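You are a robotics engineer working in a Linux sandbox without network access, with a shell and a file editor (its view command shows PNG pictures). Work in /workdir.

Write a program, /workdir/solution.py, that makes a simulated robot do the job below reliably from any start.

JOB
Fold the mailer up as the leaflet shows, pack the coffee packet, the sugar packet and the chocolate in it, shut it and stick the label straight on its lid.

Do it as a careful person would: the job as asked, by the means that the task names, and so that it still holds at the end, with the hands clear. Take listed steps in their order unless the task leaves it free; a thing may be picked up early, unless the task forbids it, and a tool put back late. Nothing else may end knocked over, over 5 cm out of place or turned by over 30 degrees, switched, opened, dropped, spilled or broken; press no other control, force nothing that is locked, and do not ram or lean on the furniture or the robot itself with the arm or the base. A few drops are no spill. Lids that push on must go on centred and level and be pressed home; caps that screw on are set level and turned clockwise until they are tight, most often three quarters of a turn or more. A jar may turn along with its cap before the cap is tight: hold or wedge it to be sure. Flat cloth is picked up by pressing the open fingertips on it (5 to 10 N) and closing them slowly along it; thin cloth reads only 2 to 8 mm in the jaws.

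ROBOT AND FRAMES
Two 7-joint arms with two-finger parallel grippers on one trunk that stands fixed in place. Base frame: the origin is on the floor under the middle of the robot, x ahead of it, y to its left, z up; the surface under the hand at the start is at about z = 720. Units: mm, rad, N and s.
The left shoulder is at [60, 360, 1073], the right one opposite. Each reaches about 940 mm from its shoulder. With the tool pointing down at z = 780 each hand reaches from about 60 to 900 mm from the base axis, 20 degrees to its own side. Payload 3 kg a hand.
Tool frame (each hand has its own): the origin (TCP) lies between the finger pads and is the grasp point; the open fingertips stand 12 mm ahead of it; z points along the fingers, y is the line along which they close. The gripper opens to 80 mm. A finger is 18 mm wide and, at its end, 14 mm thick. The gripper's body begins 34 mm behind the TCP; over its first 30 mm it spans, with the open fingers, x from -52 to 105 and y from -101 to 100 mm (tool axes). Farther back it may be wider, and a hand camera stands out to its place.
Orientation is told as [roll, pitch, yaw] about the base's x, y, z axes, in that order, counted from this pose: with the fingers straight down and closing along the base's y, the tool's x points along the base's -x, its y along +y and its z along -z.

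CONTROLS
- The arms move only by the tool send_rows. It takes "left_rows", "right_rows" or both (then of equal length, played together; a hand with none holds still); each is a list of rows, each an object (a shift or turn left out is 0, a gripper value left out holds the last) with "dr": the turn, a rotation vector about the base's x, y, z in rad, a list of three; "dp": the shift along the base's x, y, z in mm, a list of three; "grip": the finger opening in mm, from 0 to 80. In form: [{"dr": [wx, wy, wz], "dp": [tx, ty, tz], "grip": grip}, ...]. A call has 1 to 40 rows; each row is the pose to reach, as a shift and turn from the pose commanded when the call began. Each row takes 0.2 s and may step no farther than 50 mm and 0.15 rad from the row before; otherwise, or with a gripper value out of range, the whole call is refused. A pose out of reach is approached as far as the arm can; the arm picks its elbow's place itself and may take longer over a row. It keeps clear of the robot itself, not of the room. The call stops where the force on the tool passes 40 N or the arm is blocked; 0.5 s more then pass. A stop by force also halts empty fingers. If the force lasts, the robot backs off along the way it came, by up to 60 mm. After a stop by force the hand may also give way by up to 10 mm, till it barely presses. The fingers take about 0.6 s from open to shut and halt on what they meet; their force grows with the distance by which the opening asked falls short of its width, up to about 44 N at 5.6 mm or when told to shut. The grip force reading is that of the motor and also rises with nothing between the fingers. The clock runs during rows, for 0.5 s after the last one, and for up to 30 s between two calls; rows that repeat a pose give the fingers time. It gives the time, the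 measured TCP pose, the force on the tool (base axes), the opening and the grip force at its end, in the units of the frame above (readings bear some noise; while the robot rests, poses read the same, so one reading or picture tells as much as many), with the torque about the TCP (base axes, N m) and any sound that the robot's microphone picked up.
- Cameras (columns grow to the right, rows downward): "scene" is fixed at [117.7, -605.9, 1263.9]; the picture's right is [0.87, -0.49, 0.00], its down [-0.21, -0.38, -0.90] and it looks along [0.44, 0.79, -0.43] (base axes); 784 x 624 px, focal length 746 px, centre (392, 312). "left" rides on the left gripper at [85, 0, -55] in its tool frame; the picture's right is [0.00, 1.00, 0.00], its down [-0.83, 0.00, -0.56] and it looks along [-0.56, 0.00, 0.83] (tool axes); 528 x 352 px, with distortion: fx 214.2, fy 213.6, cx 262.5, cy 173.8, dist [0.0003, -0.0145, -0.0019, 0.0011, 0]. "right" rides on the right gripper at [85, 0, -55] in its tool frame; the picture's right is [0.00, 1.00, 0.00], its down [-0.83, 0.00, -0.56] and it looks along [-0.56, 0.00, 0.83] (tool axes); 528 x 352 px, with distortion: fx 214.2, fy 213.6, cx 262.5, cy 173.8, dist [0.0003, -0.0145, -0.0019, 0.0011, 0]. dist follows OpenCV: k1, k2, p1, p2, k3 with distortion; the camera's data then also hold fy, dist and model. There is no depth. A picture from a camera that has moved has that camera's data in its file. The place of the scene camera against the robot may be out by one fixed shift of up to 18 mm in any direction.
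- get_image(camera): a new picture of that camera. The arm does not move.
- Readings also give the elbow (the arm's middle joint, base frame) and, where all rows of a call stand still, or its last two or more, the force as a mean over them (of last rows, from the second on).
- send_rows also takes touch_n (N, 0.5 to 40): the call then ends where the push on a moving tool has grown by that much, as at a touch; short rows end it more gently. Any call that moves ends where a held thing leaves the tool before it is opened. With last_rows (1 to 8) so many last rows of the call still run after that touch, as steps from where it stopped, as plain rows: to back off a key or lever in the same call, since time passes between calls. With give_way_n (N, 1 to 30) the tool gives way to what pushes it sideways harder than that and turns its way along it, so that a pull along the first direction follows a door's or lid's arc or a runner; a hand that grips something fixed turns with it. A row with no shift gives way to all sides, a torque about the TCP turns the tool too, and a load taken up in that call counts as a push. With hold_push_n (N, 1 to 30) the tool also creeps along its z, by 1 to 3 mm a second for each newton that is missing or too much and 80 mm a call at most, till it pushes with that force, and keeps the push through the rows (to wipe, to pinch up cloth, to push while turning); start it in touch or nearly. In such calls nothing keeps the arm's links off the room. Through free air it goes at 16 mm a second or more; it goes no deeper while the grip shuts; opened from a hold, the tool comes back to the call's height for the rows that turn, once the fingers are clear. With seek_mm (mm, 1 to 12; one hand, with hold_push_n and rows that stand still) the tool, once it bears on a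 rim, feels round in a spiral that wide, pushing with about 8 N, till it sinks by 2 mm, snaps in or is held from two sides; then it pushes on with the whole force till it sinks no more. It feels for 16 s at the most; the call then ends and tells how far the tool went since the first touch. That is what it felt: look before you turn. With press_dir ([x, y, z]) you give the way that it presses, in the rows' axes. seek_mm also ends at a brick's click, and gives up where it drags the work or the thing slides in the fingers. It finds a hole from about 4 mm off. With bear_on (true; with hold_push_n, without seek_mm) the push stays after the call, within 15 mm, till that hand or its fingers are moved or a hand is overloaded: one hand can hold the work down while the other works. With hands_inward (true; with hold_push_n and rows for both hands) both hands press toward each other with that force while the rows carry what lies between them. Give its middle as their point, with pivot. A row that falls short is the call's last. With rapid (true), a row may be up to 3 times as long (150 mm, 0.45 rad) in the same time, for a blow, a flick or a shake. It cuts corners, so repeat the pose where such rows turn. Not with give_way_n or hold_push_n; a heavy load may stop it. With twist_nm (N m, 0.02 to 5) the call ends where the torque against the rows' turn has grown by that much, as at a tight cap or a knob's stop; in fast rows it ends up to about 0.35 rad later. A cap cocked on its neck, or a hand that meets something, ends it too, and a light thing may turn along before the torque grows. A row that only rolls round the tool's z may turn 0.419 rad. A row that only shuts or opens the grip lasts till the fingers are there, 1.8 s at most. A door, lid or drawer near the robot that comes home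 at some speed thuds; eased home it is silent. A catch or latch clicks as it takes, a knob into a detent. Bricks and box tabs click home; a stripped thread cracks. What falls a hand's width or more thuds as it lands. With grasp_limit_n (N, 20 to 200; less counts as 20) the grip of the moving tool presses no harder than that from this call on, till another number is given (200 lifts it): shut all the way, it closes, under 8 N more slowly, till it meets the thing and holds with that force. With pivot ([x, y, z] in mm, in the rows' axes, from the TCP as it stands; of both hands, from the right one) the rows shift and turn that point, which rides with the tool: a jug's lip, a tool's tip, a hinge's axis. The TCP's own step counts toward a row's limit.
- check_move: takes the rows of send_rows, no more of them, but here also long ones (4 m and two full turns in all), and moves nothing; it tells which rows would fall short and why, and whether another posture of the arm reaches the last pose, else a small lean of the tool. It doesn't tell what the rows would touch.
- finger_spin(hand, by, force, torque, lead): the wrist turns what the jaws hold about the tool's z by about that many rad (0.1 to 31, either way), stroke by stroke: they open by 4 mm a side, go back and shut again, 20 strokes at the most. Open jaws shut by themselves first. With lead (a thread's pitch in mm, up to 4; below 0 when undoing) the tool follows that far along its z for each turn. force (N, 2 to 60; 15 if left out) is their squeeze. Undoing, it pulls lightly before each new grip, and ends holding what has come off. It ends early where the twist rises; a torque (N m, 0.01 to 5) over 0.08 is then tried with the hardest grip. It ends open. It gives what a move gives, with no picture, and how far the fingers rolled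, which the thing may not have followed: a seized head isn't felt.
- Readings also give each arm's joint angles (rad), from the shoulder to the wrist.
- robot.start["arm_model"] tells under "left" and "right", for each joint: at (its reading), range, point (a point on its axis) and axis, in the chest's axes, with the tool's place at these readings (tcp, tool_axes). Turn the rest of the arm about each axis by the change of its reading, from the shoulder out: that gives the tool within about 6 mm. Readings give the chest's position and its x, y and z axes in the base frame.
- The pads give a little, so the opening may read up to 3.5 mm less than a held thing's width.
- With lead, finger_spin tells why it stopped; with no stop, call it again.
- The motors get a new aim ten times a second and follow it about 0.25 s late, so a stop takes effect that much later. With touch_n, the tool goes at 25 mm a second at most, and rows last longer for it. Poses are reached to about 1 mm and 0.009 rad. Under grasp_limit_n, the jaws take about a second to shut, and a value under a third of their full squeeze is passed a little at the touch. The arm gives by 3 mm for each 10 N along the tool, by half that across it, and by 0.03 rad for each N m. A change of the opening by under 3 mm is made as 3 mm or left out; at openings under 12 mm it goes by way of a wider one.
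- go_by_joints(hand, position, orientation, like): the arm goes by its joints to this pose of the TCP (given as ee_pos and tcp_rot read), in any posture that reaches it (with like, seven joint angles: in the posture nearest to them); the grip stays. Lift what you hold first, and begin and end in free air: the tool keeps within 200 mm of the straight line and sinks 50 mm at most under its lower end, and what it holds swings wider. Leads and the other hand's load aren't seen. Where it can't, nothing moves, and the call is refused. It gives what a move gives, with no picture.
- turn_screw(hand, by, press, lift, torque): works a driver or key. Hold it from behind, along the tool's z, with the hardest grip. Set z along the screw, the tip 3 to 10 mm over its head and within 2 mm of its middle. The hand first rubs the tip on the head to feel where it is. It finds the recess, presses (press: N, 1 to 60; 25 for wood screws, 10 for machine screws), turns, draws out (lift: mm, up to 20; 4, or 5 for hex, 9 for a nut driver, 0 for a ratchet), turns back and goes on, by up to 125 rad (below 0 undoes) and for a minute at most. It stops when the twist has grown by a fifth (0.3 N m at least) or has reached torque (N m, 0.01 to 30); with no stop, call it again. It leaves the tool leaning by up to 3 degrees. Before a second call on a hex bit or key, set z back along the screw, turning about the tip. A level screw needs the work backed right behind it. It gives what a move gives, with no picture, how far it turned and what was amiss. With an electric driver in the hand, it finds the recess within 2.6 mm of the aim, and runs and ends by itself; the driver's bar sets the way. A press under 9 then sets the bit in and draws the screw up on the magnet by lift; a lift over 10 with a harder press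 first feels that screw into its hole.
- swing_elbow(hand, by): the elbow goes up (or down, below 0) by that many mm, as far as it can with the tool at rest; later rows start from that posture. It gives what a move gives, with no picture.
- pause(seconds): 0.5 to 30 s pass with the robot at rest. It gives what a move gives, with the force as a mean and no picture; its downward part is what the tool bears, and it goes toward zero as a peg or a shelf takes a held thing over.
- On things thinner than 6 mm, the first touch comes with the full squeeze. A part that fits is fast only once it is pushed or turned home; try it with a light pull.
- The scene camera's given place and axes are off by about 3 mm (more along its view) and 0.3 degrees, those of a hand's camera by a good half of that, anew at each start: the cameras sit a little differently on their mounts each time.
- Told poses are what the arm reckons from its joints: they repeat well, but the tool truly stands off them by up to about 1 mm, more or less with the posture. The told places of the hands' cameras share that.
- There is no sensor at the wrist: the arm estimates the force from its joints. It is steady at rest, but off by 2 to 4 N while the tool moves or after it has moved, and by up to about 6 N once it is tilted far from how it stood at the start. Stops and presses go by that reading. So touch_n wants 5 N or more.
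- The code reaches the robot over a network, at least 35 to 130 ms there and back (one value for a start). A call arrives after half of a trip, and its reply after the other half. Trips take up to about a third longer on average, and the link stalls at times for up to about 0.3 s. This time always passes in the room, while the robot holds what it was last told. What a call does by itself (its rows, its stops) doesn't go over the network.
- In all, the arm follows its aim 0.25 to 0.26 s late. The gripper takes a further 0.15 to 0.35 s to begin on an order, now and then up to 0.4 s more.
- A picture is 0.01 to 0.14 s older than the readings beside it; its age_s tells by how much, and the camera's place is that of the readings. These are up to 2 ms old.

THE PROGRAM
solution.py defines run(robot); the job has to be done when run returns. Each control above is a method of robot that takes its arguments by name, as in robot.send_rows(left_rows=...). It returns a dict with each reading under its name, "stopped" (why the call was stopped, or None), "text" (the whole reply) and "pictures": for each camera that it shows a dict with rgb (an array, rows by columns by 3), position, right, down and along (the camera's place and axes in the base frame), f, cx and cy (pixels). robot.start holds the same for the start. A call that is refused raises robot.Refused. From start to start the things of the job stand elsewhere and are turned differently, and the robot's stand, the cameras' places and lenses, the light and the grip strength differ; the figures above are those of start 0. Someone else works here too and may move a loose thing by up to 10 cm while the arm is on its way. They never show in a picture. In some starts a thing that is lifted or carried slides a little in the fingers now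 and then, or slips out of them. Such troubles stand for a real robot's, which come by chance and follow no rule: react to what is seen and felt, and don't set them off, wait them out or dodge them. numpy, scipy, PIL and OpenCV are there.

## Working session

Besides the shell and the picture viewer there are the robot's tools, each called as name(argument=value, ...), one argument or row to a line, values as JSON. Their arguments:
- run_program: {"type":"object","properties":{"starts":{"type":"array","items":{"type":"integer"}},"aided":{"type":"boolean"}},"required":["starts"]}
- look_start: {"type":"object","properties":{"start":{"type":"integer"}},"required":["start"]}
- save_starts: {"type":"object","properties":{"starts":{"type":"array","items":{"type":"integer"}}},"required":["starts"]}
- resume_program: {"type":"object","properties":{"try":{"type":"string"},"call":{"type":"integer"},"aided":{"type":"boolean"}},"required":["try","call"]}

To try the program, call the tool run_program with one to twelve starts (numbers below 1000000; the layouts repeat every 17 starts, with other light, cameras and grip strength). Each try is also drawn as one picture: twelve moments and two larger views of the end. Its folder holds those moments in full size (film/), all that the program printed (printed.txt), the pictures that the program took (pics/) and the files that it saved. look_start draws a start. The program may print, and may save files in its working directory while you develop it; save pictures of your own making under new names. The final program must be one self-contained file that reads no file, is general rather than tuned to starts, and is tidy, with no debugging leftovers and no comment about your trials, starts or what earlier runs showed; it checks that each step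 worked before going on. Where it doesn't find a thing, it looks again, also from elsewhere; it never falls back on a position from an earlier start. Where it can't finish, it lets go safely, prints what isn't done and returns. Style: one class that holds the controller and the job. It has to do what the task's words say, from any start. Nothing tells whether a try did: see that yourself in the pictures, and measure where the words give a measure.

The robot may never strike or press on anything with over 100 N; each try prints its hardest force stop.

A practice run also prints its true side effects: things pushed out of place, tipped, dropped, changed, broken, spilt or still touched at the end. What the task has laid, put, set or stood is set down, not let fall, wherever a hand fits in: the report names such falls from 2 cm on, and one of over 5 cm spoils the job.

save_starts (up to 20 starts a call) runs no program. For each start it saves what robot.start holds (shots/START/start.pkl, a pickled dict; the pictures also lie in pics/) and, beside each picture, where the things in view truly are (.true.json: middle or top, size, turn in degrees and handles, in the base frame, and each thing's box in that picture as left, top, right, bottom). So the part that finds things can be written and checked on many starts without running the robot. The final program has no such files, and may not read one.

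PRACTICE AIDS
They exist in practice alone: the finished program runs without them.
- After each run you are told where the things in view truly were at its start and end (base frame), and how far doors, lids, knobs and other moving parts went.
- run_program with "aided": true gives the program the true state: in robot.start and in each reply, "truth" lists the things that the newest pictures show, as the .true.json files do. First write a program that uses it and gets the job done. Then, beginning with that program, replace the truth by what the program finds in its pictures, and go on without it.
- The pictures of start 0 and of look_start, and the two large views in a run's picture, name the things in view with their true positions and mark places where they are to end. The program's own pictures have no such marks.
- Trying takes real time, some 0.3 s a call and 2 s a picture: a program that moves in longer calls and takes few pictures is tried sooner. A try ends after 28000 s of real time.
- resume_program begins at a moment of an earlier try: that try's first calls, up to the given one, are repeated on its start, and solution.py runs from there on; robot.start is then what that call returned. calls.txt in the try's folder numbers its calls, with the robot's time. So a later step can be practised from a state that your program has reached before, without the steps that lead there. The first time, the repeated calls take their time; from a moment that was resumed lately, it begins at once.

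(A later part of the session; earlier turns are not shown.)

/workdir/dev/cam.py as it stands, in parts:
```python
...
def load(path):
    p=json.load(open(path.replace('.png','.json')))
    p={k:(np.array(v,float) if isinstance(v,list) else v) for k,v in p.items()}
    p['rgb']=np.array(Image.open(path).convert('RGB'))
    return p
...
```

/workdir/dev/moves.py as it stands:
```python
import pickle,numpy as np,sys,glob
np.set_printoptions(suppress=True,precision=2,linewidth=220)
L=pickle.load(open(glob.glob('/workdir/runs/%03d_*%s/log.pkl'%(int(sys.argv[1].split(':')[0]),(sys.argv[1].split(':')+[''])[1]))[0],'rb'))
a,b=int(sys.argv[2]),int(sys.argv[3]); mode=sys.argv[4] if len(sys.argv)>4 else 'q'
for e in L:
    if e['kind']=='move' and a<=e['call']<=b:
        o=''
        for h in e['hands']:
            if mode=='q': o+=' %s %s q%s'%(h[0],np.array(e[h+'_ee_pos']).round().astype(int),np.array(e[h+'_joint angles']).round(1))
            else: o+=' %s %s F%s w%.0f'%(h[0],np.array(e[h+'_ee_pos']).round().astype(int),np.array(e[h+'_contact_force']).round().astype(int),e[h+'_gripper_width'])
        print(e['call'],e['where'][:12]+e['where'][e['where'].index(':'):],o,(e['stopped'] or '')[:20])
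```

```bash
cd /workdir/fin; cat b_see.py; ls /workdir; ls /workdir/tries 2>/dev/null | tail -5
```

```text
# ---------------------------------------------------------------- pictures

def project(picture, points):
    """Pixel coordinates of base-frame points."""
    axes = np.transpose([picture['right'], picture['down'], picture['along']])
    x, y, depth = np.moveaxis((points - picture['position']) @ axes, -1, 0)
    x, y = x / np.maximum(depth, 1e-3), y / np.maximum(depth, 1e-3)
    k1, k2, p1, p2, k3 = picture['dist']
    r2 = np.minimum(x * x + y * y, 3)
    radial = 1 + r2 * (k1 + r2 * (k2 + r2 * k3))
    return np.stack([picture['f'] * (x * radial + 2 * p1 * x * y + p2 * (r2 + 2 * x * x)) + picture['cx'],
                     picture['fy'] * (y * radial + 2 * p2 * x * y + p1 * (r2 + 2 * y * y)) + picture['cy']], -1)


def remounted(picture, error):
    """The picture with its camera shifted along and turned about its own axes."""
    axes = np.transpose([picture['right'], picture['down'], picture['along']])
    right, down, along = (axes @ turn(error[3:])).T
    return {**picture, 'position': picture['position'] + axes @ error[:3], 'right': right, 'down': down, 'along': along}


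def sample(image, pixels):
    """Values of an image at a 2-D array of pixel coordinates; zero outside of it."""
    return cv2.remap(image, np.clip(pixels, -9, 9999).astype(np.float32), None, cv2.INTER_LINEAR)


def slopes(image, blur):
    """Gradients, scaled so that they tell the height of a step."""
    smooth = cv2.GaussianBlur(image, (0, 0), blur) * np.hypot(blur, 1) * 2.5
    return np.stack(np.gradient(smooth, axis=(1, 0)), -1)


def prepared(picture):
    """A hand camera's picture with its colours, edges and the part that the open fingers leave clear."""
    logs = np.log(picture['rgb'].astype(np.float32) + 10)
    v, u = np.indices(logs.shape[:2])
    across, down = np.abs(u - picture['cx']) / picture['f'], (v - picture['cy']) / picture['fy']
    clear = np.where(across > 0.3, down < 0.22, down < 0.62)
    clear[:3] = clear[:, :3] = clear[:, -3:] = False
    warmth = cv2.GaussianBlur(logs[..., 1] - logs[..., 2], (0, 0), 1)
    edges = {blur: np.dstack([slopes(logs[..., 0] - logs[..., 2], blur), slopes(logs.mean(2), blur)]).astype(np.float32)
             for blur in (1, 3)}
    return {**picture, 'logs': logs, 'clear': clear.astype(np.float32), 'edges': edges,
            'brown': np.clip((warmth - 0.08) / 0.1, 0, 1) * clear.astype(np.float32)}


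def top_view(picture, image, xs, ys, height=0):
    """An image of that picture as it lies on a level over the table, a row for each x."""
    grid = np.stack(np.meshgrid(xs, ys, [TABLE + height], indexing='ij'), -1)[:, :, 0]
    return sample(image, project(picture, grid))


# ---------------------------------------------------------------- seeing the table and the things on it

def rises(profiles, length=6):
    """By how much values grow at each place along the rows."""
    return cv2.filter2D(profiles, -1, np.repeat([[-1.0, 1.0]], length, 1) / length, borderType=cv2.BORDER_REPLICATE)


def front_edge(pictures):
    """x at which the floor's colour gives way to that of the wood."""
    xs, ys, steps = np.arange(150.0, 460), np.arange(-380.0, 381, 10), []
    for picture in pictures:
        warmth = top_view(picture, picture['logs'][..., 1] - picture['logs'][..., 2], xs, ys).T
        clear = cv2.erode(top_view(picture, picture['clear'], xs, ys).T, np.ones((1, 15)))
        steps.append(np.clip(rises(warmth), 0, 0.5) * (clear > 0.99))
    return xs[np.argmax(np.vstack(steps).sum(0))] - 0.5


def right_end(picture, beyond):
    """y of the dark gap that parts the table from the higher counter on its right."""
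    xs, ys = np.arange(400.0, 700, 10), np.arange(beyond, beyond - 300, -2.0)
    light = top_view(picture, picture['logs'].mean(2), xs, ys)
    falls = -np.median(rises(light), 0)
    return ys[np.argmax(falls > 0.6 * min(1, falls.max()))]


def likeness(picture, name):
    """0 to 1 for each pixel: how much it has the colour of that thing."""
    red, green, blue = np.moveaxis(picture['logs'], -1, 0)
    redness, warmth = red - green, green - blue
    return np.clip({'coffee packet': (redness - warmth) / 0.4, 'sugar packet': (warmth - 1.3 * np.abs(redness)) / 0.4,
                    'chocolate': (0.05 - redness) / 0.25, 'label': (np.exp(blue) - 110) / 90}[name], 0, 1)


def search_block(picture, name, size, level):
    """The place on a level where a rectangle of the thing's size and colour stands out most."""
    xs, ys = np.arange(250.0, 950, 3), np.arange(-650.0, 750, 3)
    image = top_view(picture, likeness(picture, name) * picture['clear'], xs, ys, level + size[2])
    offsets = np.stack(np.meshgrid(*[np.arange(-84, 85, 3)] * 2, indexing='ij'), -1)
    best = -np.inf, None
    for yaw in range(0, 180, 6):
        beyond = np.max(np.abs(offsets @ turn(yaw * Z)[:2, :2]) - np.divide(size[:2], 2), -1)
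        inside, around = beyond < 0, (beyond > 3) & (beyond < 16)
        scores = cv2.filter2D(image, -1, inside / inside.sum() - 1.5 * around / around.sum())
        i, j = np.unravel_index(np.argmax(scores), scores.shape)
        best = max(best, (scores[i, j], (xs[i], ys[j], yaw)))
    return np.array(best[1])


def fit_block(picture, name, size, level):
    """How clearly (0 to 1) a flat block that lies on a level shows, the middle of its top, and its yaw."""
    image = likeness(picture, name)
    rim, outward = along_outline(np.array([(-1, -1), (1, -1), (1, 1), (-1, 1)]) * size[:2] / 2, 3)

    def contrast(place, blur):
        frame = on_table(place)
        points, normals = placed(rim + level * Z, frame), outward @ frame[0].T
        points[:, 2] += size[2] * (np.sum(normals * (picture['position'] - points), 1) < 0)
        pixels = project(picture, points + np.multiply.outer(np.linspace(-blur, blur, 6), normals))
        values = sample(image, pixels)
        return np.mean((values[:3] - values[3:]).mean(0) * sample(picture['clear'], pixels).min(0))
    place = search_block(picture, name, size, level)
    for blur in (8, 3):
        simplex = place + np.vstack([np.zeros(3), np.eye(3)]) * blur / 2
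        place = minimize(lambda trial: -contrast(trial, blur), place, method='Nelder-Mead',
                         options={'initial_simplex': simplex, 'xatol': 0.05}).x
    return contrast(place, 3), np.array([*place[:2], TABLE + level + size[2]]), place[2]


# ---------------------------------------------------------------- seeing the mailer

def blank_raster():
    """The flat blank at a pixel a millimetre, each panel drawn with its number."""
    raster = np.zeros((800, 800), np.uint8)
    for number, (*_, outline) in enumerate(PANELS.values(), 1):
        cv2.fillPoly(raster, [np.round(outline + 400).astype(np.int32)], number)
    return raster


RASTER = blank_raster()
OUTLINES = {name: along_outline(outline, 7) for name, (*_, outline) in PANELS.items()}
PANEL_OF_POINT = np.concatenate([[name] * len(points) for name, (points, _) in OUTLINES.items()])


def mailer_edges(place, shape):
    """Base-frame points on the panels' outlines, with their outward directions and their panels' normals."""
    axes, origin = on_table(place)
    parts = [(placed(OUTLINES[name][0], frame), OUTLINES[name][1] @ frame[0].T, np.tile(frame[0][:, 2], (len(OUTLINES[name][0]), 1)))
             for name, frame in panel_frames(shape).items()]
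    points, outward, normals = (np.vstack(part) @ axes.T for part in zip(*parts))
    return points + origin, outward, normals


def edges_in_view(picture, place, shape):
    """Pixels of the outline points, their outward directions there, and how well each can be seen."""
    points, outward, normals = mailer_edges(place, shape)
    axes, origin = on_table(place)
    eye, beside = (picture['position'] - origin) @ axes, (points + 4 * outward - origin) @ axes
    weights = np.minimum(1, np.abs(np.sum(normals * (points - picture['position']), 1)) / 60)
    for number, (turned, shift) in enumerate(panel_frames(shape).values(), 1):
        start, ends = (eye - shift) @ turned, (beside - shift) @ turned
        reached = ends[:, 2] * np.sign(start[2]) < 1.5
        hits = start + (ends - start) * (start[2] / np.where(reached, start[2] - ends[:, 2] + 1e-9, 1))[:, None]
        u, v = np.clip(hits[:, :2] + 400.5, 0, 799).astype(int).T
        weights[reached & (RASTER[v, u] == number)] = 0
    pixels = project(picture, points)
    along = project(picture, points + np.cross(normals, outward)) - pixels
    across = along[:, ::-1] * (1, -1) / (np.linalg.norm(along, axis=1, keepdims=True) + 1e-9)
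    across *= np.sign(np.sum(across * (project(picture, points + outward) - pixels), 1, keepdims=True))
    thickness = project(picture, points + 1.5 * normals) - pixels
    pixels += thickness * np.sign(np.sum(thickness * across, 1, keepdims=True))
    return pixels, across, weights * np.minimum(1, 2 * np.linalg.norm(along, axis=1)) * sample(picture['clear'], pixels[None])[0]


def edge_strength(picture, pixels, across, blur):
    """0 to 1: how much the picture looks like the rim of card, which is paler in colour than the table."""
    steps = sample(picture['edges'][blur], pixels)
    colour, light = np.sum(steps[..., :2] * across, -1), np.sum(steps[..., 2:] * across, -1)
    strength = np.tanh(np.hypot(np.maximum(colour, 0) / 0.3, light / 0.7))
    return strength * sample(picture['brown'], pixels - (1.5 + blur) * across)


def agreement(pictures, place, shape, blur=1, slack=(-1, 0, 1)):
    """Edge strength at each outline point and the points' weights, a row for each picture."""
    strengths, weights = [], []
    for picture in pictures:
        pixels, across, weight = edges_in_view(picture, place, shape)
        strengths.append(edge_strength(picture, pixels + np.multiply.outer(slack, across), across, blur).max(0))
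        weights.append(weight)
    return np.array(strengths), np.array(weights)


def search_places(pictures, place, shape, reach, swing):
    """The place within `reach` mm and `swing` degrees whose outline meets most edges."""
    shifts = box_points([(-reach, reach)] * 2, 5)
    shifts = np.c_[shifts, np.zeros(len(shifts))]
    best = -np.inf, place
    for yaw in np.arange(-swing, swing + 1, 2):
        turned, scores = place + (0, 0, yaw), 0
        points = mailer_edges(turned, shape)[0]
        for picture in pictures:
            _, across, weights = edges_in_view(picture, turned, shape)
            seen = np.flatnonzero(weights > 0.3)[::2]
            if len(seen):
                scores += edge_strength(picture, project(picture, points[seen] + shifts[:, None]), across[seen], 3) @ weights[seen]
        if np.max(scores) > best[0]:
            best = np.max(scores), turned + shifts[np.argmax(scores)]
    return best[1]


def scan_crease(pictures, place, shape, name, expected, spread):
    """The angle of a crease, within `spread` of the expected one, that explains most edges."""
    def score(angle):
        strengths, weights = agreement(pictures, place, {**shape, name: angle}, slack=(-2, -1, 0, 1, 2))
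        return np.sum((strengths - 0.3) * weights) - 2 * ((angle - expected) / spread) ** 2
    return max(np.linspace(expected - spread, expected + spread, 2 * int(spread / 2) + 1), key=score)


def refine(scene, values, expected, spreads):
    """Adjust values, within their spreads of the expected ones, to pull the outline onto the nearest edges.

    `scene` turns the values into pictures, a place and a shape."""
    offsets = np.arange(-8, 8.1, 0.5)[:, None]

    def outline(values):
        pictures, place, shape = scene(values)
        points = mailer_edges(place, shape)[0]
        return np.array([project(picture, points) for picture in pictures])
    for reach in (4, 3, 3, 2, 2, 1.5, 1.5, 1.2, 1.2):
        pictures, place, shape = scene(values)
        motion = (np.array([outline(values + 0.01 * nudge) for nudge in np.eye(len(values))]) - outline(values)) / 0.01
        matrix, pull = np.diag(4 / spreads ** 2), 4 * (expected - values) / spreads ** 2
        for k, picture in enumerate(pictures):
            pixels, across, weights = edges_in_view(picture, place, shape)
            profile = edge_strength(picture, pixels + offsets[..., None] * across, across, 1)
            peaks = (profile >= np.roll(profile, 1, 0)) & (profile > np.roll(profile, -1, 0))
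            votes = peaks * profile ** 2 * np.exp(-(offsets / reach) ** 2 / 2)
            trust = 0.3 * weights * votes.sum(0) / (votes.sum(0) + 0.1)
            effects = np.sum(motion[:, k] * across, -1)
            matrix += effects * trust @ effects.T
            pull += effects * trust @ (np.sum(votes * offsets, 0) / (votes.sum(0) + 1e-9))
        values = values + np.linalg.solve(matrix, pull)
    return values


def mounting_errors(pictures, place):
    """How each hand's camera sits off its nominal place, from several pictures of the flat blank."""
    def errors(values):
        return dict(zip(HANDS, values[3:].reshape(2, 6)))

    def scene(values):
        return [remounted(picture, errors(values)[hand]) for hand, picture in pictures], values[:3], {}
    expected = np.r_[place, np.zeros(12)]
    return errors(refine(scene, expected, expected, np.r_[20, 20, 5, np.repeat([2, 0.25, 2, 0.25], 3)]))


def fit_mailer(pictures, place, shape, guess, reach, swing):
    """Score, share of the visible outline that is met, place and shape of the best fit to the pictures."""
    expected = np.r_[place, [value for value, _ in guess.values()]]
    spreads = np.r_[reach, reach, swing, [spread for _, spread in guess.values()]]
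    shape = {**shape, **dict(zip(guess, expected[3:]))}

    def scene(values):
        return pictures, values[:3], {**shape, **dict(zip(guess, values[3:]))}
    for limits in ((reach, swing), (5, 0)):
        place = search_places(pictures, place, shape, *limits)
        for name in guess:
            shape[name] = scan_crease(pictures, place, shape, name, *guess[name])
        _, place, shape = scene(refine(scene, np.r_[place, [shape[name] for name in guess]], expected, spreads))
    strengths, weights = agreement(pictures, place, shape)
    return np.sum((strengths - 0.3) * weights), np.sum((strengths > 0.35) * weights) / (np.sum(weights) + 20), place, shape
dev
fin
fin_089
fin_095
pics
runs
shots
solution.py
start0
view
```

```bash
cd /workdir; cp -r fin fin_110; ls runs | tail -14; cd dev; python moves.py 110:t43 20 110 q | head -100
```

```text
109_start16
109_start4
110_start35
110_start37
110_start38
110_start39
110_start41
110_start43
110_start44
110_start45
110_start46
110_start47
110_start48
110_start50
20 drag:1004:1004  l [429 140 746] q[-0.2  0.6  0.5  2.5 -1.   0.3  1.5] 
21 drag:1004:1004  l [430 141 735] q[-0.1  0.6  0.5  2.5 -1.   0.3  1.5] stopped in row 7 (le
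22 drag:1004:1004  r [ 486 -175  810] q[ 0.9  0.3 -0.4  2.5  0.4  0.4 -0. ] 
25 drag:1004:1004  r [ 485 -174  745] q[-0.2  0.6  0.5  2.4 -0.9  0.4  0.9] 
26 drag:1004:1004  r [ 485 -174  735] q[-0.2  0.6  0.5  2.4 -0.9  0.3  0.9] stopped in row 8 (ri
27 drag:1006:1006  l [430 141 735] q[-0.1  0.6  0.5  2.5 -1.   0.3  1.5] 
28 drag:1006:1006  r [ 485 -174  735] q[-0.2  0.6  0.5  2.4 -0.9  0.3  0.9] 
29 drag:1013:1013  l [410  67 735] q[-0.   0.6  0.5  2.4 -1.   0.4  1.4] r [ 407 -252  735] q[-0.2  0.5  0.2  2.6 -1.2  0.1  1.2] 
30 drag:1016:1016  l [ 420  122 1010] q[-1.4  0.9  1.9  2.6 -0.8  0.9 -0.5] r [ 420 -309 1010] q[-2.   1.   2.   2.7 -0.7  1.  -1. ] 
44 get_under_wi:1101  l [591 115 880] q[ 2.4 -0.9 -2.2  2.1  1.   0.9  0.5] 
50 get_under_wi:1103  r [245 -90 746] q[ 0.9  0.3 -0.1  2.9 -0.4 -0.1  1.2] 
51 get_under_wi:1104  r [246 -91 715] q[ 1.   0.5 -0.1  2.8 -0.3 -0.2  1.2] 
52 get_under_wi:1105  l [591 105 799] q[-0.5  0.9  0.6  2.   1.2  0.9  0.3] 
53 get_under_wi:1106  l [591  44 791] q[-0.4  1.   0.7  1.9  1.2  0.9  0.3] 
54 get_under_wi:1107  r [245 -91 748] q[ 1.   0.3 -0.1  2.9 -0.4 -0.1  1.2] 
55 get_under_wi:1108  r [246 -91 790] q[ 0.7  0.2  0.2  2.9 -0.3  0.1  1.2] 
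56 get_under_wi:1109  r [363 -89 802] q[ 1.5  0.4 -0.9  2.7 -1.2 -0.1  1.9] 
60 get_under_wi:1111  r [363 -89 764] q[-0.6  0.9  1.1  2.6 -1.9  0.9  2.1] 
61 get_under_wi:1113  r [364 -91 737] q[-0.6  1.1  1.1  2.6 -2.1  1.   2.1] 
64 back_off:852:852  l [593  45 790] q[-0.4  1.   0.7  1.9  1.2  0.9  0.3] 
65 back_off:854:854  l [595  94 802] q[-0.4  0.9  0.7  2.   1.2  0.9  0.3] 
66 back_off:858:858  l [ 595   94 1020] q[ 0.2  0.2  0.3  2.  -0.1  1.   1.9] 
69 back_off:860:860  l [ 420  118 1010] q[-1.4  0.9  1.9  2.6 -0.8  0.9 -0.5] 
70 back_off:852:852  r [364 -90 737] q[-0.6  1.1  1.1  2.6 -2.1  1.   2.1] 
71 back_off:854:854  r [347 -91 778] q[-0.7  1.   1.2  2.7 -1.9  1.   2.1] 
72 back_off:858:858  r [ 346  -91 1021] q[-1.1  1.1  2.   2.5 -1.   1.4  1.5] 
78 back_off:860:860  r [ 419 -311 1010] q[ 1.2 -1.2 -1.2  2.7 -0.8  1.2 -0.9] 
84 drag:1004:1004  l [390  63 809] q[-1.6 -0.4  2.4  2.5  0.6  0.4  0.2] 
88 drag:1004:1004  l [390  63 746] q[ 0.   0.6  0.5  2.4 -1.   0.3  1.4] 
89 drag:1004:1004  l [392  63 735] q[ 0.1  0.6  0.5  2.4 -1.   0.3  1.4] stopped in row 9 (le
90 drag:1004:1004  r [ 372 -256  809] q[ 0.4  0.1 -0.1  2.9  0.1  0.2  0.3] 
94 drag:1004:1004  r [ 373 -256  746] q[-0.7  0.5  0.7  2.7 -1.5  0.3  1.5] 
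95 drag:1004:1004  r [ 372 -256  736] q[-0.7  0.6  0.6  2.7 -1.6  0.3  1.5] stopped in row 8 (ri
96 drag:1006:1006  l [392  63 735] q[ 0.1  0.6  0.5  2.4 -1.   0.3  1.4] 
97 drag:1006:1006  r [ 372 -256  735] q[-0.7  0.6  0.6  2.7 -1.6  0.3  1.5] 
98 drag:1013:1013  l [392  63 735] q[ 0.1  0.6  0.5  2.4 -1.   0.3  1.4] r [ 375 -256  735] q[-0.7  0.6  0.6  2.7 -1.5  0.3  1.5] stopped in row 3 (ri
99 drag:1016:1016  l [ 421  120 1010] q[-1.4  0.9  1.9  2.6 -0.7  0.9 -0.5] r [ 420 -310 1010] q[-1.9  1.2  2.   2.7 -0.8  1.2 -0.9] 
108 drag:1004:1004  l [396  63 810] q[-1.6 -0.4  2.4  2.5  0.6  0.4  0.2] 
```

```bash
cd /workdir; cat runs/110*43/dev.txt 2>/dev/null | head -40 || find runs -name dev.txt | tail -3; cat dev/k5.py
```

```text
#0 c0
 find coffee packet [638.7 462.7 748. ] e[-6.3 -2.3  0.  -0.4]
 find sugar packet [639.7 374.8 746. ] e[-4.3 -2.2  0.  -0.5]
 find chocolate [641.1 285.9 745. ] e[-2.9 -3.1  0.5 -0.6]
 find label [ 592.2 -372.4  795. ] e[ 1.2 -0.4  0.   0.2]
 survey c12 [428 -19 -80] e[-1.7  4.2  0.5] q0.94 
 survey c15 [428 -22 -80] e[-1.4  1.3  0. ] q0.95 
 edge 288.5 end -586.379858393816 mount [ 1.   0.9  3.3 -0.2  0.1  0.2] [ 1.5 -1.7  1.4  0.1 -0.1  0.1]
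#1 c15
 drag c43 [383 -90 -90] e[-1.   1.2  0.1] q0.94 
 get_under_wing c63 [358 -97 -94] e[ 1.3  0.5 -0.2] q0.78 
  TROUBLE c63 the wing lies badly on the fingers [('start_back_crease', 1126)]
 lid_is_raised c83 [352 -95 -93] e[-3.6  2.1 -0.1] q0.90 back=1 LW=-0
  CHECK c83 lid_is_raised ()
 drag c107 [355 -94 -94] e[-3.6  2.9 -0.2] q0.87 
 drag c136 [360 -94 -94] e[-3.8  2.9 -0.3] q0.86 
  TROUBLE c148 stopped in row 7 (right hand): the force on the tool passed its limit at 40 N (the readings are from after the [('start_back_crease', 1120), ('get_under_wing', 1099), ('drag', 1004)]
 lid_is_raised c170 [364 -96 -94] e[-1.   1.1  0. ] q0.94 back=3 LW=-0
  CHECK c170 lid_is_raised ()
 drag c194 [364 -93 -94] e[-3.6  3.2 -0.4] q0.87 back=1(5)
 drag c222 [371 -91 -93] e[-3.9  3.2 -0.4] q0.84 back=1(4)
 drag c250 [378 -90 -92] e[-3.2  1.7 -0. ] q0.87 back=1(4)
 get_under_wing c270 [372 -97 -94] e[ 1.4  0.1 -0.2] q0.77 
 lid_is_raised c288 [368 -96 -93] e[-1.7  0.9 -0.1] q0.92 back=48 LW=13
 tow c304 [446 -19 -90] e[-1.7  1.3  0.1] q0.93 
 raise_back_wal c328 [444 -19 -87] e[-0.7  0.5  0. ] q0.90 back=136
 raise_back_wal c336 [430 -23 -84] e[-1.   0.4 -0. ] q0.88 back=130 LBE=-19(-23)
 back_wall_stan c359 [421 -25 -80] e[-1.6  1.4  0. ] q0.84 back=92 RBE=2(-23)
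#2 c359
 blank_is_tippe c365 [445 -20 -80] e[-0.8  2.2 -0.2] q0.79 base=77(72) back=81(72) lift=4(10)
 front_wall_sta c379 [470  20 -90] e[-1.1  2.2  0. ] q0.72 back=69 LBE=-7(-10)
#3 c379
 prepare c386 [470  20 -90] e[-1.3  1.9  0. ] q0.71 back=70
 wing_is_back c403 [471  20 -89] e[-1.7  1.4  0.2] q0.66 back=84 RW=-51
 ears_are_folde c428 [470  19 -90] e[-0.9  1.1  0.1] q0.61 back=75 RBE=90 RFE=85
 prepare c444 [470  20 -90] e[-1.6  0.9 -0.2] q0.79 back=75
 wing_is_back c463 [472  19 -90] e[-0.4  0.8  0.3] q0.80 back=89 lid=-2(0) LW=-54
 ears_are_folde c488 [471  20 -90] e[-1.1  1.4  0.2] q0.85 back=75 LBE=90 LFE=84
#4 c488
 prepare c504 [470  20 -89] e[-1.7  0.7  0.2] q0.60 back=74
import sys; sys.path.insert(0,'/workdir/dev'); import cam
exec(open('/workdir/solution.py').read())
np.set_printoptions(precision=2)
def ik(model,hand,pos,axes,out):
    q=posture(model,hand,pos-(0,0,1073),axes,np.array([0.3,-0.3,-0.2,2.5,0,0.9,-1.5]),out)
    tcp,tool,pts,_=arm_chain(model,q); return q,np.linalg.norm(tcp+(0,0,1073)-pos),np.degrees(Rotation.from_matrix(axes@tool.T).magnitude()),pts[3]+(0,0,1073)
L={}
for n in range(17):
    t=cam.truth(n)['label']; L[n]=(np.array(t['centre']),t['yaw']); print(n,t['centre'],t['yaw'],end=' | ')
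print()
model=cam.start(0)['arm_model']['right']
for p,s in ((42,28),(50,0),(50,20),(55,0),(55,15),(55,28),(60,0),(60,15)):
    o=[]
    for n in (4,16,6,0,15,9,12,14,1):
        m,yaw=L[n]; R=turn((wrapped(yaw+90,180)-90)*Z); ax=R@turn(-p*X)@pointing((-sin(s),cos(s),0),X)
        q,e,a,el=ik(model,'right',m+R@(0,-58,12),ax,110); o.append('%d: %.2f/%.2f/%.1f e%.0f'%(n,q[3],q[5],q[4],e))
    for y in (0,):
        R=turn(-90*Z); ax=R@turn(-p*X)@pointing((-sin(s),cos(s),0),X)
        for x,z in ((390,820),(460,930)):
            q,e,a,el=ik(model,'right',np.array([x,y-19,z]),ax,110); o.append('lid: %.2f/%.2f/%.1f e%.0f'%(q[3],q[5],q[4],e))
    print(p,s,' '.join(o))
```

```bash
cd /workdir/runs; for d in 110_* 109_* ; do echo $d; grep -E "drag|get_under|TROUBLE|lid_is_raised" $d/dev.txt | head -8 | cut -c1-120; done
```

```text
110_start35
 drag c46 [436 -50 -90] e[ 0.6  0.6 -0. ] q0.95 
  TROUBLE c61 stopped in row 13 (right hand): the force on the tool passed its limit at 40 N (the readings are from afte
 lid_is_raised c84 [424 -53 -89] e[-1.3  0.7 -0. ] q0.89 back=2 LW=3
  CHECK c84 lid_is_raised ()
 drag c112 [432 -51 -90] e[-1.   0.6  0. ] q0.89 
  TROUBLE c127 stopped in row 13 (right hand): the force on the tool passed its limit at 40 N (the readings are from aft
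 lid_is_raised c149 [423 -54 -89] e[-0.4  0.4  0. ] q0.79 back=1(5) LW=3
  CHECK c149 lid_is_raised ()
110_start37
 drag c45 [438  31 -92] e[-0.1 -0.  -0.1] q0.95 
 drag c73 [434  30 -91] e[-0.2  0.2 -0.1] q0.95 
 get_under_wing c89 [425  28 -92] e[ 0.6 -0.8 -0.2] q0.76 
 lid_is_raised c105 [422  28 -90] e[-0.3 -0.5 -0.2] q0.93 back=48 LW=5
  TROUBLE c555 a pose is out of reach [('lay_label', 1497)]
110_start38
 drag c44 [332 -61 -91] e[-0.7  0.1 -0. ] q0.95 
 get_under_wing c64 [319 -67 -93] e[ 0.1  1.  -0.5] q0.76 
 lid_is_raised c82 [316 -68 -92] e[-1.5 -0.2 -0.2] q0.93 back=45 LW=4
  TROUBLE c365 a pose is out of reach [('roll_side_wall', 1297), ('straddle_side_wall', 1279)]
110_start39
 drag c43 [445 -73 -85] e[-0.2  1.8 -0. ] q0.95 
 drag c70 [434 -71 -89] e[-0.4  1.3  0. ] q0.95 
 get_under_wing c90 [426 -77 -90] e[ 0.2 -1.  -0.1] q0.76 
 lid_is_raised c109 [398 -85 -79] e[-0.4  1.4 -0.1] q0.94 back=36 LW=4
  TROUBLE c119 a pose is out of reach [('raise_back_wall', 1142), ('tow', 1032)]
  TROUBLE c579 a pose is out of reach [('lay_label', 1497)]
110_start41
 drag c46 [434 -49 -90] e[ 0.2 -0.4  0.1] q0.95 
  TROUBLE c61 stopped in row 13 (right hand): the force on the tool passed its limit at 40 N (the readings are from afte
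 lid_is_raised c83 [420 -51 -91] e[-1.1  0.6 -0. ] q0.90 back=2 LW=2
  CHECK c83 lid_is_raised ()
 drag c110 [431 -51 -90] e[-1.5  0.   0. ] q0.89 
 get_under_wing c127 [423 -55 -92] e[ 1.  -0.6 -0.1] q0.78 
 lid_is_raised c145 [420 -55 -90] e[-0.2 -0.4 -0. ] q0.93 back=47 LW=7
  TROUBLE c623 a pose is out of reach [('lay_label', 1497)]
110_start43
 drag c43 [383 -90 -90] e[-1.   1.2  0.1] q0.94 
 get_under_wing c63 [358 -97 -94] e[ 1.3  0.5 -0.2] q0.78 
  TROUBLE c63 the wing lies badly on the fingers [('start_back_crease', 1126)]
 lid_is_raised c83 [352 -95 -93] e[-3.6  2.1 -0.1] q0.90 back=1 LW=-0
  CHECK c83 lid_is_raised ()
 drag c107 [355 -94 -94] e[-3.6  2.9 -0.2] q0.87 
 drag c136 [360 -94 -94] e[-3.8  2.9 -0.3] q0.86 
  TROUBLE c148 stopped in row 7 (right hand): the force on the tool passed its limit at 40 N (the readings are from afte
110_start44
 drag c45 [434  31 -91] e[-0.7 -0.   0. ] q0.95 
 drag c73 [431  30 -91] e[-0.5  0.   0.1] q0.95 
 get_under_wing c89 [427  28 -92] e[ 1.7 -0.1 -0.6] q0.74 LW=13(17)
 lid_is_raised c105 [422  28 -90] e[-1.  -0.4 -0.1] q0.93 back=48 LW=4
  TROUBLE c556 a pose is out of reach [('lay_label', 1497)]
110_start45
 drag c45 [435 -67 -90] e[-0.7  0.3 -0.1] q0.95 
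  TROUBLE c63 stopped in row 13 (right hand): the force on the tool passed its limit at 40 N (the readings are from afte
 lid_is_raised c86 [421 -68 -90] e[-2.   1.1 -0.2] q0.82 back=1(4) LW=2
  CHECK c86 lid_is_raised ()
 drag c114 [433 -70 -90] e[-2.3  1.5 -0.3] q0.89 back=2(4)
 get_under_wing c134 [425 -78 -90] e[ 1.1 -1.7  0. ] q0.77 
 lid_is_raised c152 [422 -76 -90] e[-0.7  0.1 -0.1] q0.93 back=49 LW=12
  TROUBLE c609 a pose is out of reach [('lay_label', 1497)]
110_start46
 drag c40 [385 101 -89] e[-0.4  0.7 -0. ] q0.95 
 get_under_wing c58 [377  96 -90] e[ 0.7 -1.1  0.1] q0.74 
 lid_is_raised c74 [373  97 -89] e[-1.7 -0.3 -0.2] q0.94 back=47 LW=6
  TROUBLE c520 a pose is out of reach [('lay_label', 1484)]
  TROUBLE c553 a pose is out of reach [('lay_label', 1497)]
110_start47
 drag c45 [384  31 -91] e[0.3 1.8 0.2] q0.95 
 get_under_wing c61 [378  27 -92] e[ 1.6  0.6 -0.3] q0.75 
 lid_is_raised c76 [373  27 -90] e[-0.5  1.3  0.1] q0.92 back=47 LW=5
  TROUBLE c400 stopped in row 4 (left hand): the held thing left the tool; the commanded pose is now the measured one [(
  TROUBLE c527 a pose is out of reach [('fold_tuck', 1410)]
  TROUBLE c595 a pose is out of reach [('lay_label', 1497)]
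110_start48
 drag c45 [384 -59 -90] e[0.4 1.2 0.1] q0.95 
  TROUBLE c63 stopped in row 14 (right hand): the force on the tool passed its limit at 40 N (the readings are from afte
 lid_is_raised c83 [373 -62 -90] e[-0.5  1.4 -0.1] q0.75 back=1(4) LW=3
  CHECK c83 lid_is_raised ()
 drag c111 [380 -68 -90] e[-1.6  1.3  0. ] q0.83 back=1(4)
 get_under_wing c131 [373 -71 -91] e[ 0.2  2.8 -0.4] q0.77 
 lid_is_raised c149 [372 -73 -90] e[-0.1  0.6 -0. ] q0.94 back=49 LW=9
  TROUBLE c631 a pose is out of reach [('lay_label', 1497)]
110_start50
 drag c43 [334  41 -91] e[-0.1 -0.1 -0. ] q0.95 
 get_under_wing c61 [327  39 -92] e[ 1.1 -0.6 -0.2] q0.78 
 lid_is_raised c76 [323  39 -91] e[-1.  -0.4 -0.1] q0.92 back=49 LW=5
  TROUBLE c550 a pose is out of reach [('lay_label', 1497)]
109_start12
109_start16
109_start4
```

```bash
cd /workdir/dev; for s in 35 41 45 48 38 39 37 46 47 50; do echo == $s; python moves.py 110:t$s 40 92 q | grep -E "get_under_wi:11(09|11|13)" | head -3; done; python moves.py 110:t39 88 109 f; python moves.py 110:t35 50 62 f
```

```text
== 35
56 get_under_wi:1109  r [416 -50 803] q[ 1.4  0.4 -0.6  2.6 -0.2 -0.   1.1] 
60 get_under_wi:1111  r [416 -50 764] q[-0.1  0.6  0.7  2.4 -1.7  0.5  2.1] 
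61 get_under_wi:1113  r [416 -51 739] q[-0.3  0.9  0.9  2.4 -1.9  0.8  2.1] stopped in row 13 (r
== 41
56 get_under_wi:1109  r [414 -49 802] q[ 1.4  0.4 -0.7  2.6 -0.3 -0.   1.1] 
60 get_under_wi:1111  r [414 -50 764] q[-0.2  0.7  0.8  2.4 -1.7  0.6  2.1] 
61 get_under_wi:1113  r [414 -49 739] q[-0.4  0.9  1.   2.4 -1.9  0.8  2.1] stopped in row 13 (r
== 45
58 get_under_wi:1109  r [415 -67 802] q[ 1.4  0.4 -0.7  2.6 -0.3 -0.1  1.2] 
62 get_under_wi:1111  r [414 -67 764] q[-0.3  0.7  0.8  2.4 -1.8  0.6  2.1] 
63 get_under_wi:1113  r [415 -66 738] q[-0.4  0.9  0.9  2.4 -1.9  0.8  2.1] stopped in row 13 (r
== 48
58 get_under_wi:1109  r [365 -60 802] q[ 1.6  0.4 -0.8  2.7 -0.6 -0.   1.5] 
62 get_under_wi:1111  r [364 -59 765] q[ 1.6  0.5 -0.7  2.7 -0.5 -0.2  1.4] 
63 get_under_wi:1113  r [364 -59 739] q[ 1.5  0.6 -0.7  2.6 -0.5 -0.2  1.4] stopped in row 14 (r
== 38
57 get_under_wi:1109  r [312 -60 801] q[ 1.6  0.3 -0.8  2.7 -1.2  0.1  2.1] 
61 get_under_wi:1111  r [312 -60 763] q[-1.4 -0.5  2.4  2.8 -0.1 -0.2  1.2] 
62 get_under_wi:1113  r [313 -61 737] q[-1.5 -0.6  2.5  2.7 -0.1 -0.3  1.3] 
== 39
83 get_under_wi:1109  r [414 -70 802] q[ 1.4  0.4 -0.7  2.6 -0.3 -0.1  1. ] 
87 get_under_wi:1111  r [413 -70 764] q[-0.3  0.7  0.8  2.4 -1.8  0.6  2.1] 
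88 get_under_wi:1113  r [416 -72 737] q[-0.4  0.9  0.9  2.4 -1.9  0.8  2.1] 
== 37
83 get_under_wi:1109  r [414  31 802] q[ 1.5  0.5 -0.6  2.4  0.1  0.1  1. ] 
86 get_under_wi:1111  r [414  30 764] q[ 0.3  0.6  0.5  2.2 -1.4  0.5  2. ] 
87 get_under_wi:1113  r [415  31 737] q[ 0.6  0.6  0.2  2.2 -1.4  0.3  2.1] 
== 46
50 get_under_wi:1109  r [365 101 802] q[-1.1 -0.8  2.3  2.2  0.9  0.4  0.5] 
55 get_under_wi:1111  r [364 101 764] q[ 0.5  0.7  0.5  2.1 -1.3  0.6  2. ] 
56 get_under_wi:1113  r [366 100 737] q[ 0.7  0.7  0.3  2.1 -1.3  0.4  2.1] 
== 47
55 get_under_wi:1109  r [364  32 803] q[ 1.7  0.5 -0.7  2.5 -0.1  0.1  1.2] 
58 get_under_wi:1111  r [364  33 764] q[ 0.8  0.5  0.1  2.3 -1.3  0.3  2.1] 
59 get_under_wi:1113  r [366  31 737] q[ 1.1  0.6 -0.3  2.3 -1.1  0.1  2. ] 
== 50
54 get_under_wi:1109  r [314  42 802] q[ 1.8  0.4 -0.7  2.5 -0.3  0.1  1.4] 
58 get_under_wi:1111  r [314  41 764] q[ 1.2  0.5 -0.2  2.4 -1.1  0.2  2.1] 
59 get_under_wi:1113  r [315  42 737] q[ 1.4  0.6 -0.4  2.4 -0.9  0.1  2. ] 
88 get_under_wi:1113  r [416 -72 737] F[ 2 -1 17] w80 
92 start_back_c:1130  r [415 -72 737] F[ 1 -4 15] w80 l [460  57 884] F[4 0 2] w0 
92 start_back_c:1130  l [460  57 884] F[4 0 2] w0 
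94 start_back_c:1131  l [460  57 884] F[4 1 1] w0 r [415 -71 737] F[ 1 -3 15] w80 
96 start_back_c:1132  l [ 420  138 1010] F[1 0 1] w80 
97 start_back_c:1133  r [415 -71 737] F[ 2 -4 14] w80 
98 start_back_c:1133  r [414 -71 796] F[ 0  1 -2] w80 
99 start_back_c:1133  r [ 420 -292 1010] F[0 2 0] w80 
50 get_under_wi:1103  r [298 -51 746] F[-1 -1  1] w80 
51 get_under_wi:1104  r [298 -51 716] F[1 0 6] w80 
52 get_under_wi:1105  l [643 143 800] F[0 3 0] w0 
53 get_under_wi:1106  l [645  83 790] F[ 0  4 -1] w0 
54 get_under_wi:1107  r [298 -51 749] F[ 0 -2  1] w80 
55 get_under_wi:1108  r [298 -52 790] F[0 0 0] w80 
56 get_under_wi:1109  r [416 -50 803] F[-2 -2 -1] w80 
60 get_under_wi:1111  r [416 -50 764] F[0 0 1] w80 
61 get_under_wi:1113  r [416 -51 739] F[-1 -1  5] w80 stopped in row 13 (r
62 back_off:852:852  l [645  84 789] F[ 2  4 -2] w25 
```

```bash
cd /workdir/dev; python moves.py 110:t47 515 545 q; grep -n "SHORT" ../runs/110_start47/dev.txt | cut -c1-220; python - <<'E'
import pickle
L=pickle.load(open('/workdir/runs/110_start43/log.pkl','rb'))
seen=set()
for e in L:
    if e['kind']=='move' and e['stopped']:
        k=e['stopped'][25:70]
        if k not in seen: seen.add(k); print(e['stopped'])
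E
grep -n "" /workdir/solution.py | sed -n '1405,1412p'
```

```text
520 fold_tuck:14:1406  r [ 526 -188 1034] q[ 1.2 -0.2 -0.9  2.3 -0.1  1.  -1.3] 
522 fold_tuck:14:1406  r [ 558  -21 1033] q[ 2.7 -0.5 -2.   1.9 -0.5  1.1 -0.8] 
523 fold_tuck:14:1406  r [557 -21 974] q[ 2.7 -0.6 -2.   1.9 -0.6  1.  -0.7] 
524 fold_tuck:14:1407  r [558 -20 974] q[ 2.7 -0.6 -2.   1.9 -0.6  1.  -0.7] 
525 fold_tuck:14:1408  r [533 -24 925] q[ 2.9 -0.7 -2.1  2.5 -2.9  1.7  1. ] 
526 fold_tuck:14:1409  l [422 118 780] q[ 1.2  0.5 -0.7  2.6 -0.9 -0.1  1.7] r [533 -24 925] q[ 2.9 -0.7 -2.1  2.5 -2.9  1.7  1. ] 
527 fold_tuck:14:1410  r [532 -25 926] q[ 2.9 -0.7 -2.1  2.5 -2.9  1.7  1. ] 
528 back_off:852:852  r [534 -26 928] q[ 2.9 -0.7 -2.1  2.5 -2.8  1.7  1. ] 
529 back_off:854:854  r [485 -34 923] q[ 2.9 -0.7 -2.1  2.6 -2.8  1.8  1. ] 
530 back_off:858:858  r [ 484  -33 1020] q[ 2.4 -0.9 -1.5  2.1 -0.9  1.3 -0.4] 
532 back_off:860:860  r [ 468 -191 1011] q[ 1.5 -0.8 -1.2  2.6 -0.6  0.8 -0.8] 
536 fold_tuck:14:1406  r [ 448 -204 1003] q[ 1.  -0.5 -0.7  2.8 -1.9  0.3  0.2] 
537 fold_tuck:14:1406  r [ 483  -34 1003] q[ 1.2 -0.1 -0.6  2.5 -1.6  0.4  0.3] 
538 fold_tuck:14:1406  r [524 -28 962] q[ 1.2  0.1 -0.6  2.3 -1.7  0.2  0.5] 
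539 fold_tuck:14:1407  r [524 -28 962] q[ 1.2  0.1 -0.6  2.3 -1.7  0.2  0.5] 
540 fold_tuck:14:1408  r [535 -26 916] q[ 1.4  0.6 -0.5  2.4 -2.3  1.5  1.6] 
541 fold_tuck:14:1409  l [422 118 780] q[ 1.3  0.5 -0.7  2.6 -0.8 -0.1  1.6] r [535 -26 916] q[ 1.4  0.6 -0.5  2.4 -2.3  1.5  1.6] 
542 fold_tuck:14:1410  r [515 -29 945] q[ 1.3  0.2 -0.5  2.4 -2.3  0.7  1.2] 
543 fold_tuck:14:1411  r [515 -29 945] q[ 1.3  0.2 -0.5  2.4 -2.3  0.7  1.2] 
544 fold_tuck:14:1412  r [462 -38 964] q[ 1.3 -0.  -0.5  2.6 -2.2  0.8  1.1] 
545 let_go_of_si:1089  l [422 118 780] q[ 1.3  0.5 -0.7  2.6 -0.8 -0.1  1.6] 
73:   SHORT right  row 18 (row 18: joint 1, 5 at its end (1 is at the shoulder); short by 9.0 mm and 0.157 rad) fold_tuck:1408
76:   SHORT right  row 1 (row 1: joint 1, 5 at its end (1 is at the shoulder); short by 5.0 mm and 0.07 rad) fold_tuck:1410
90:   SHORT right  row 3 (row 3: the arm would meet the other arm; short by 5.0 mm and 0.035 rad) lay_label:1497
stopped in row 7 (left hand): the force on the tool changed by as much as was asked; the commanded pose now lies on the row's line, as far along as the tool got
stopped in row 8 (right hand): the force on the tool changed by as much as was asked; the commanded pose now lies on the row's line, as far along as the tool got
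stopped in row 3 (right hand): the force on the tool passed its limit at 40 N (the readings are from after the stop); the commanded pose is now the measured one
stopped in row 3 (left hand): the held thing left the tool; the commanded pose is now the measured one
1405:        pose = on_tuck(first, lid, 50)
1406:        self.approach('right', shifted(backed(pose, 60), 160, -60, 0), backed(pose, 60), pose)
1407:        self.seize('right', 'tuck flap', 0.8, 7)
1408:        self.move('right', *sweep(lambda tuck: on_tuck(tuck, np.interp(tuck, (first, 100), (lid, -10))), first, 114, 7))
1409:        self.wait(8)
1410:        self.move('right', *sweep(lambda tuck: on_tuck(tuck, np.interp(tuck, (70, 114), (0, -10))), 114, 70, 7))
1411:        self.grip('right', 40)
1412:        self.move('right', backed(on_tuck(70, 0, 40), 55))
```

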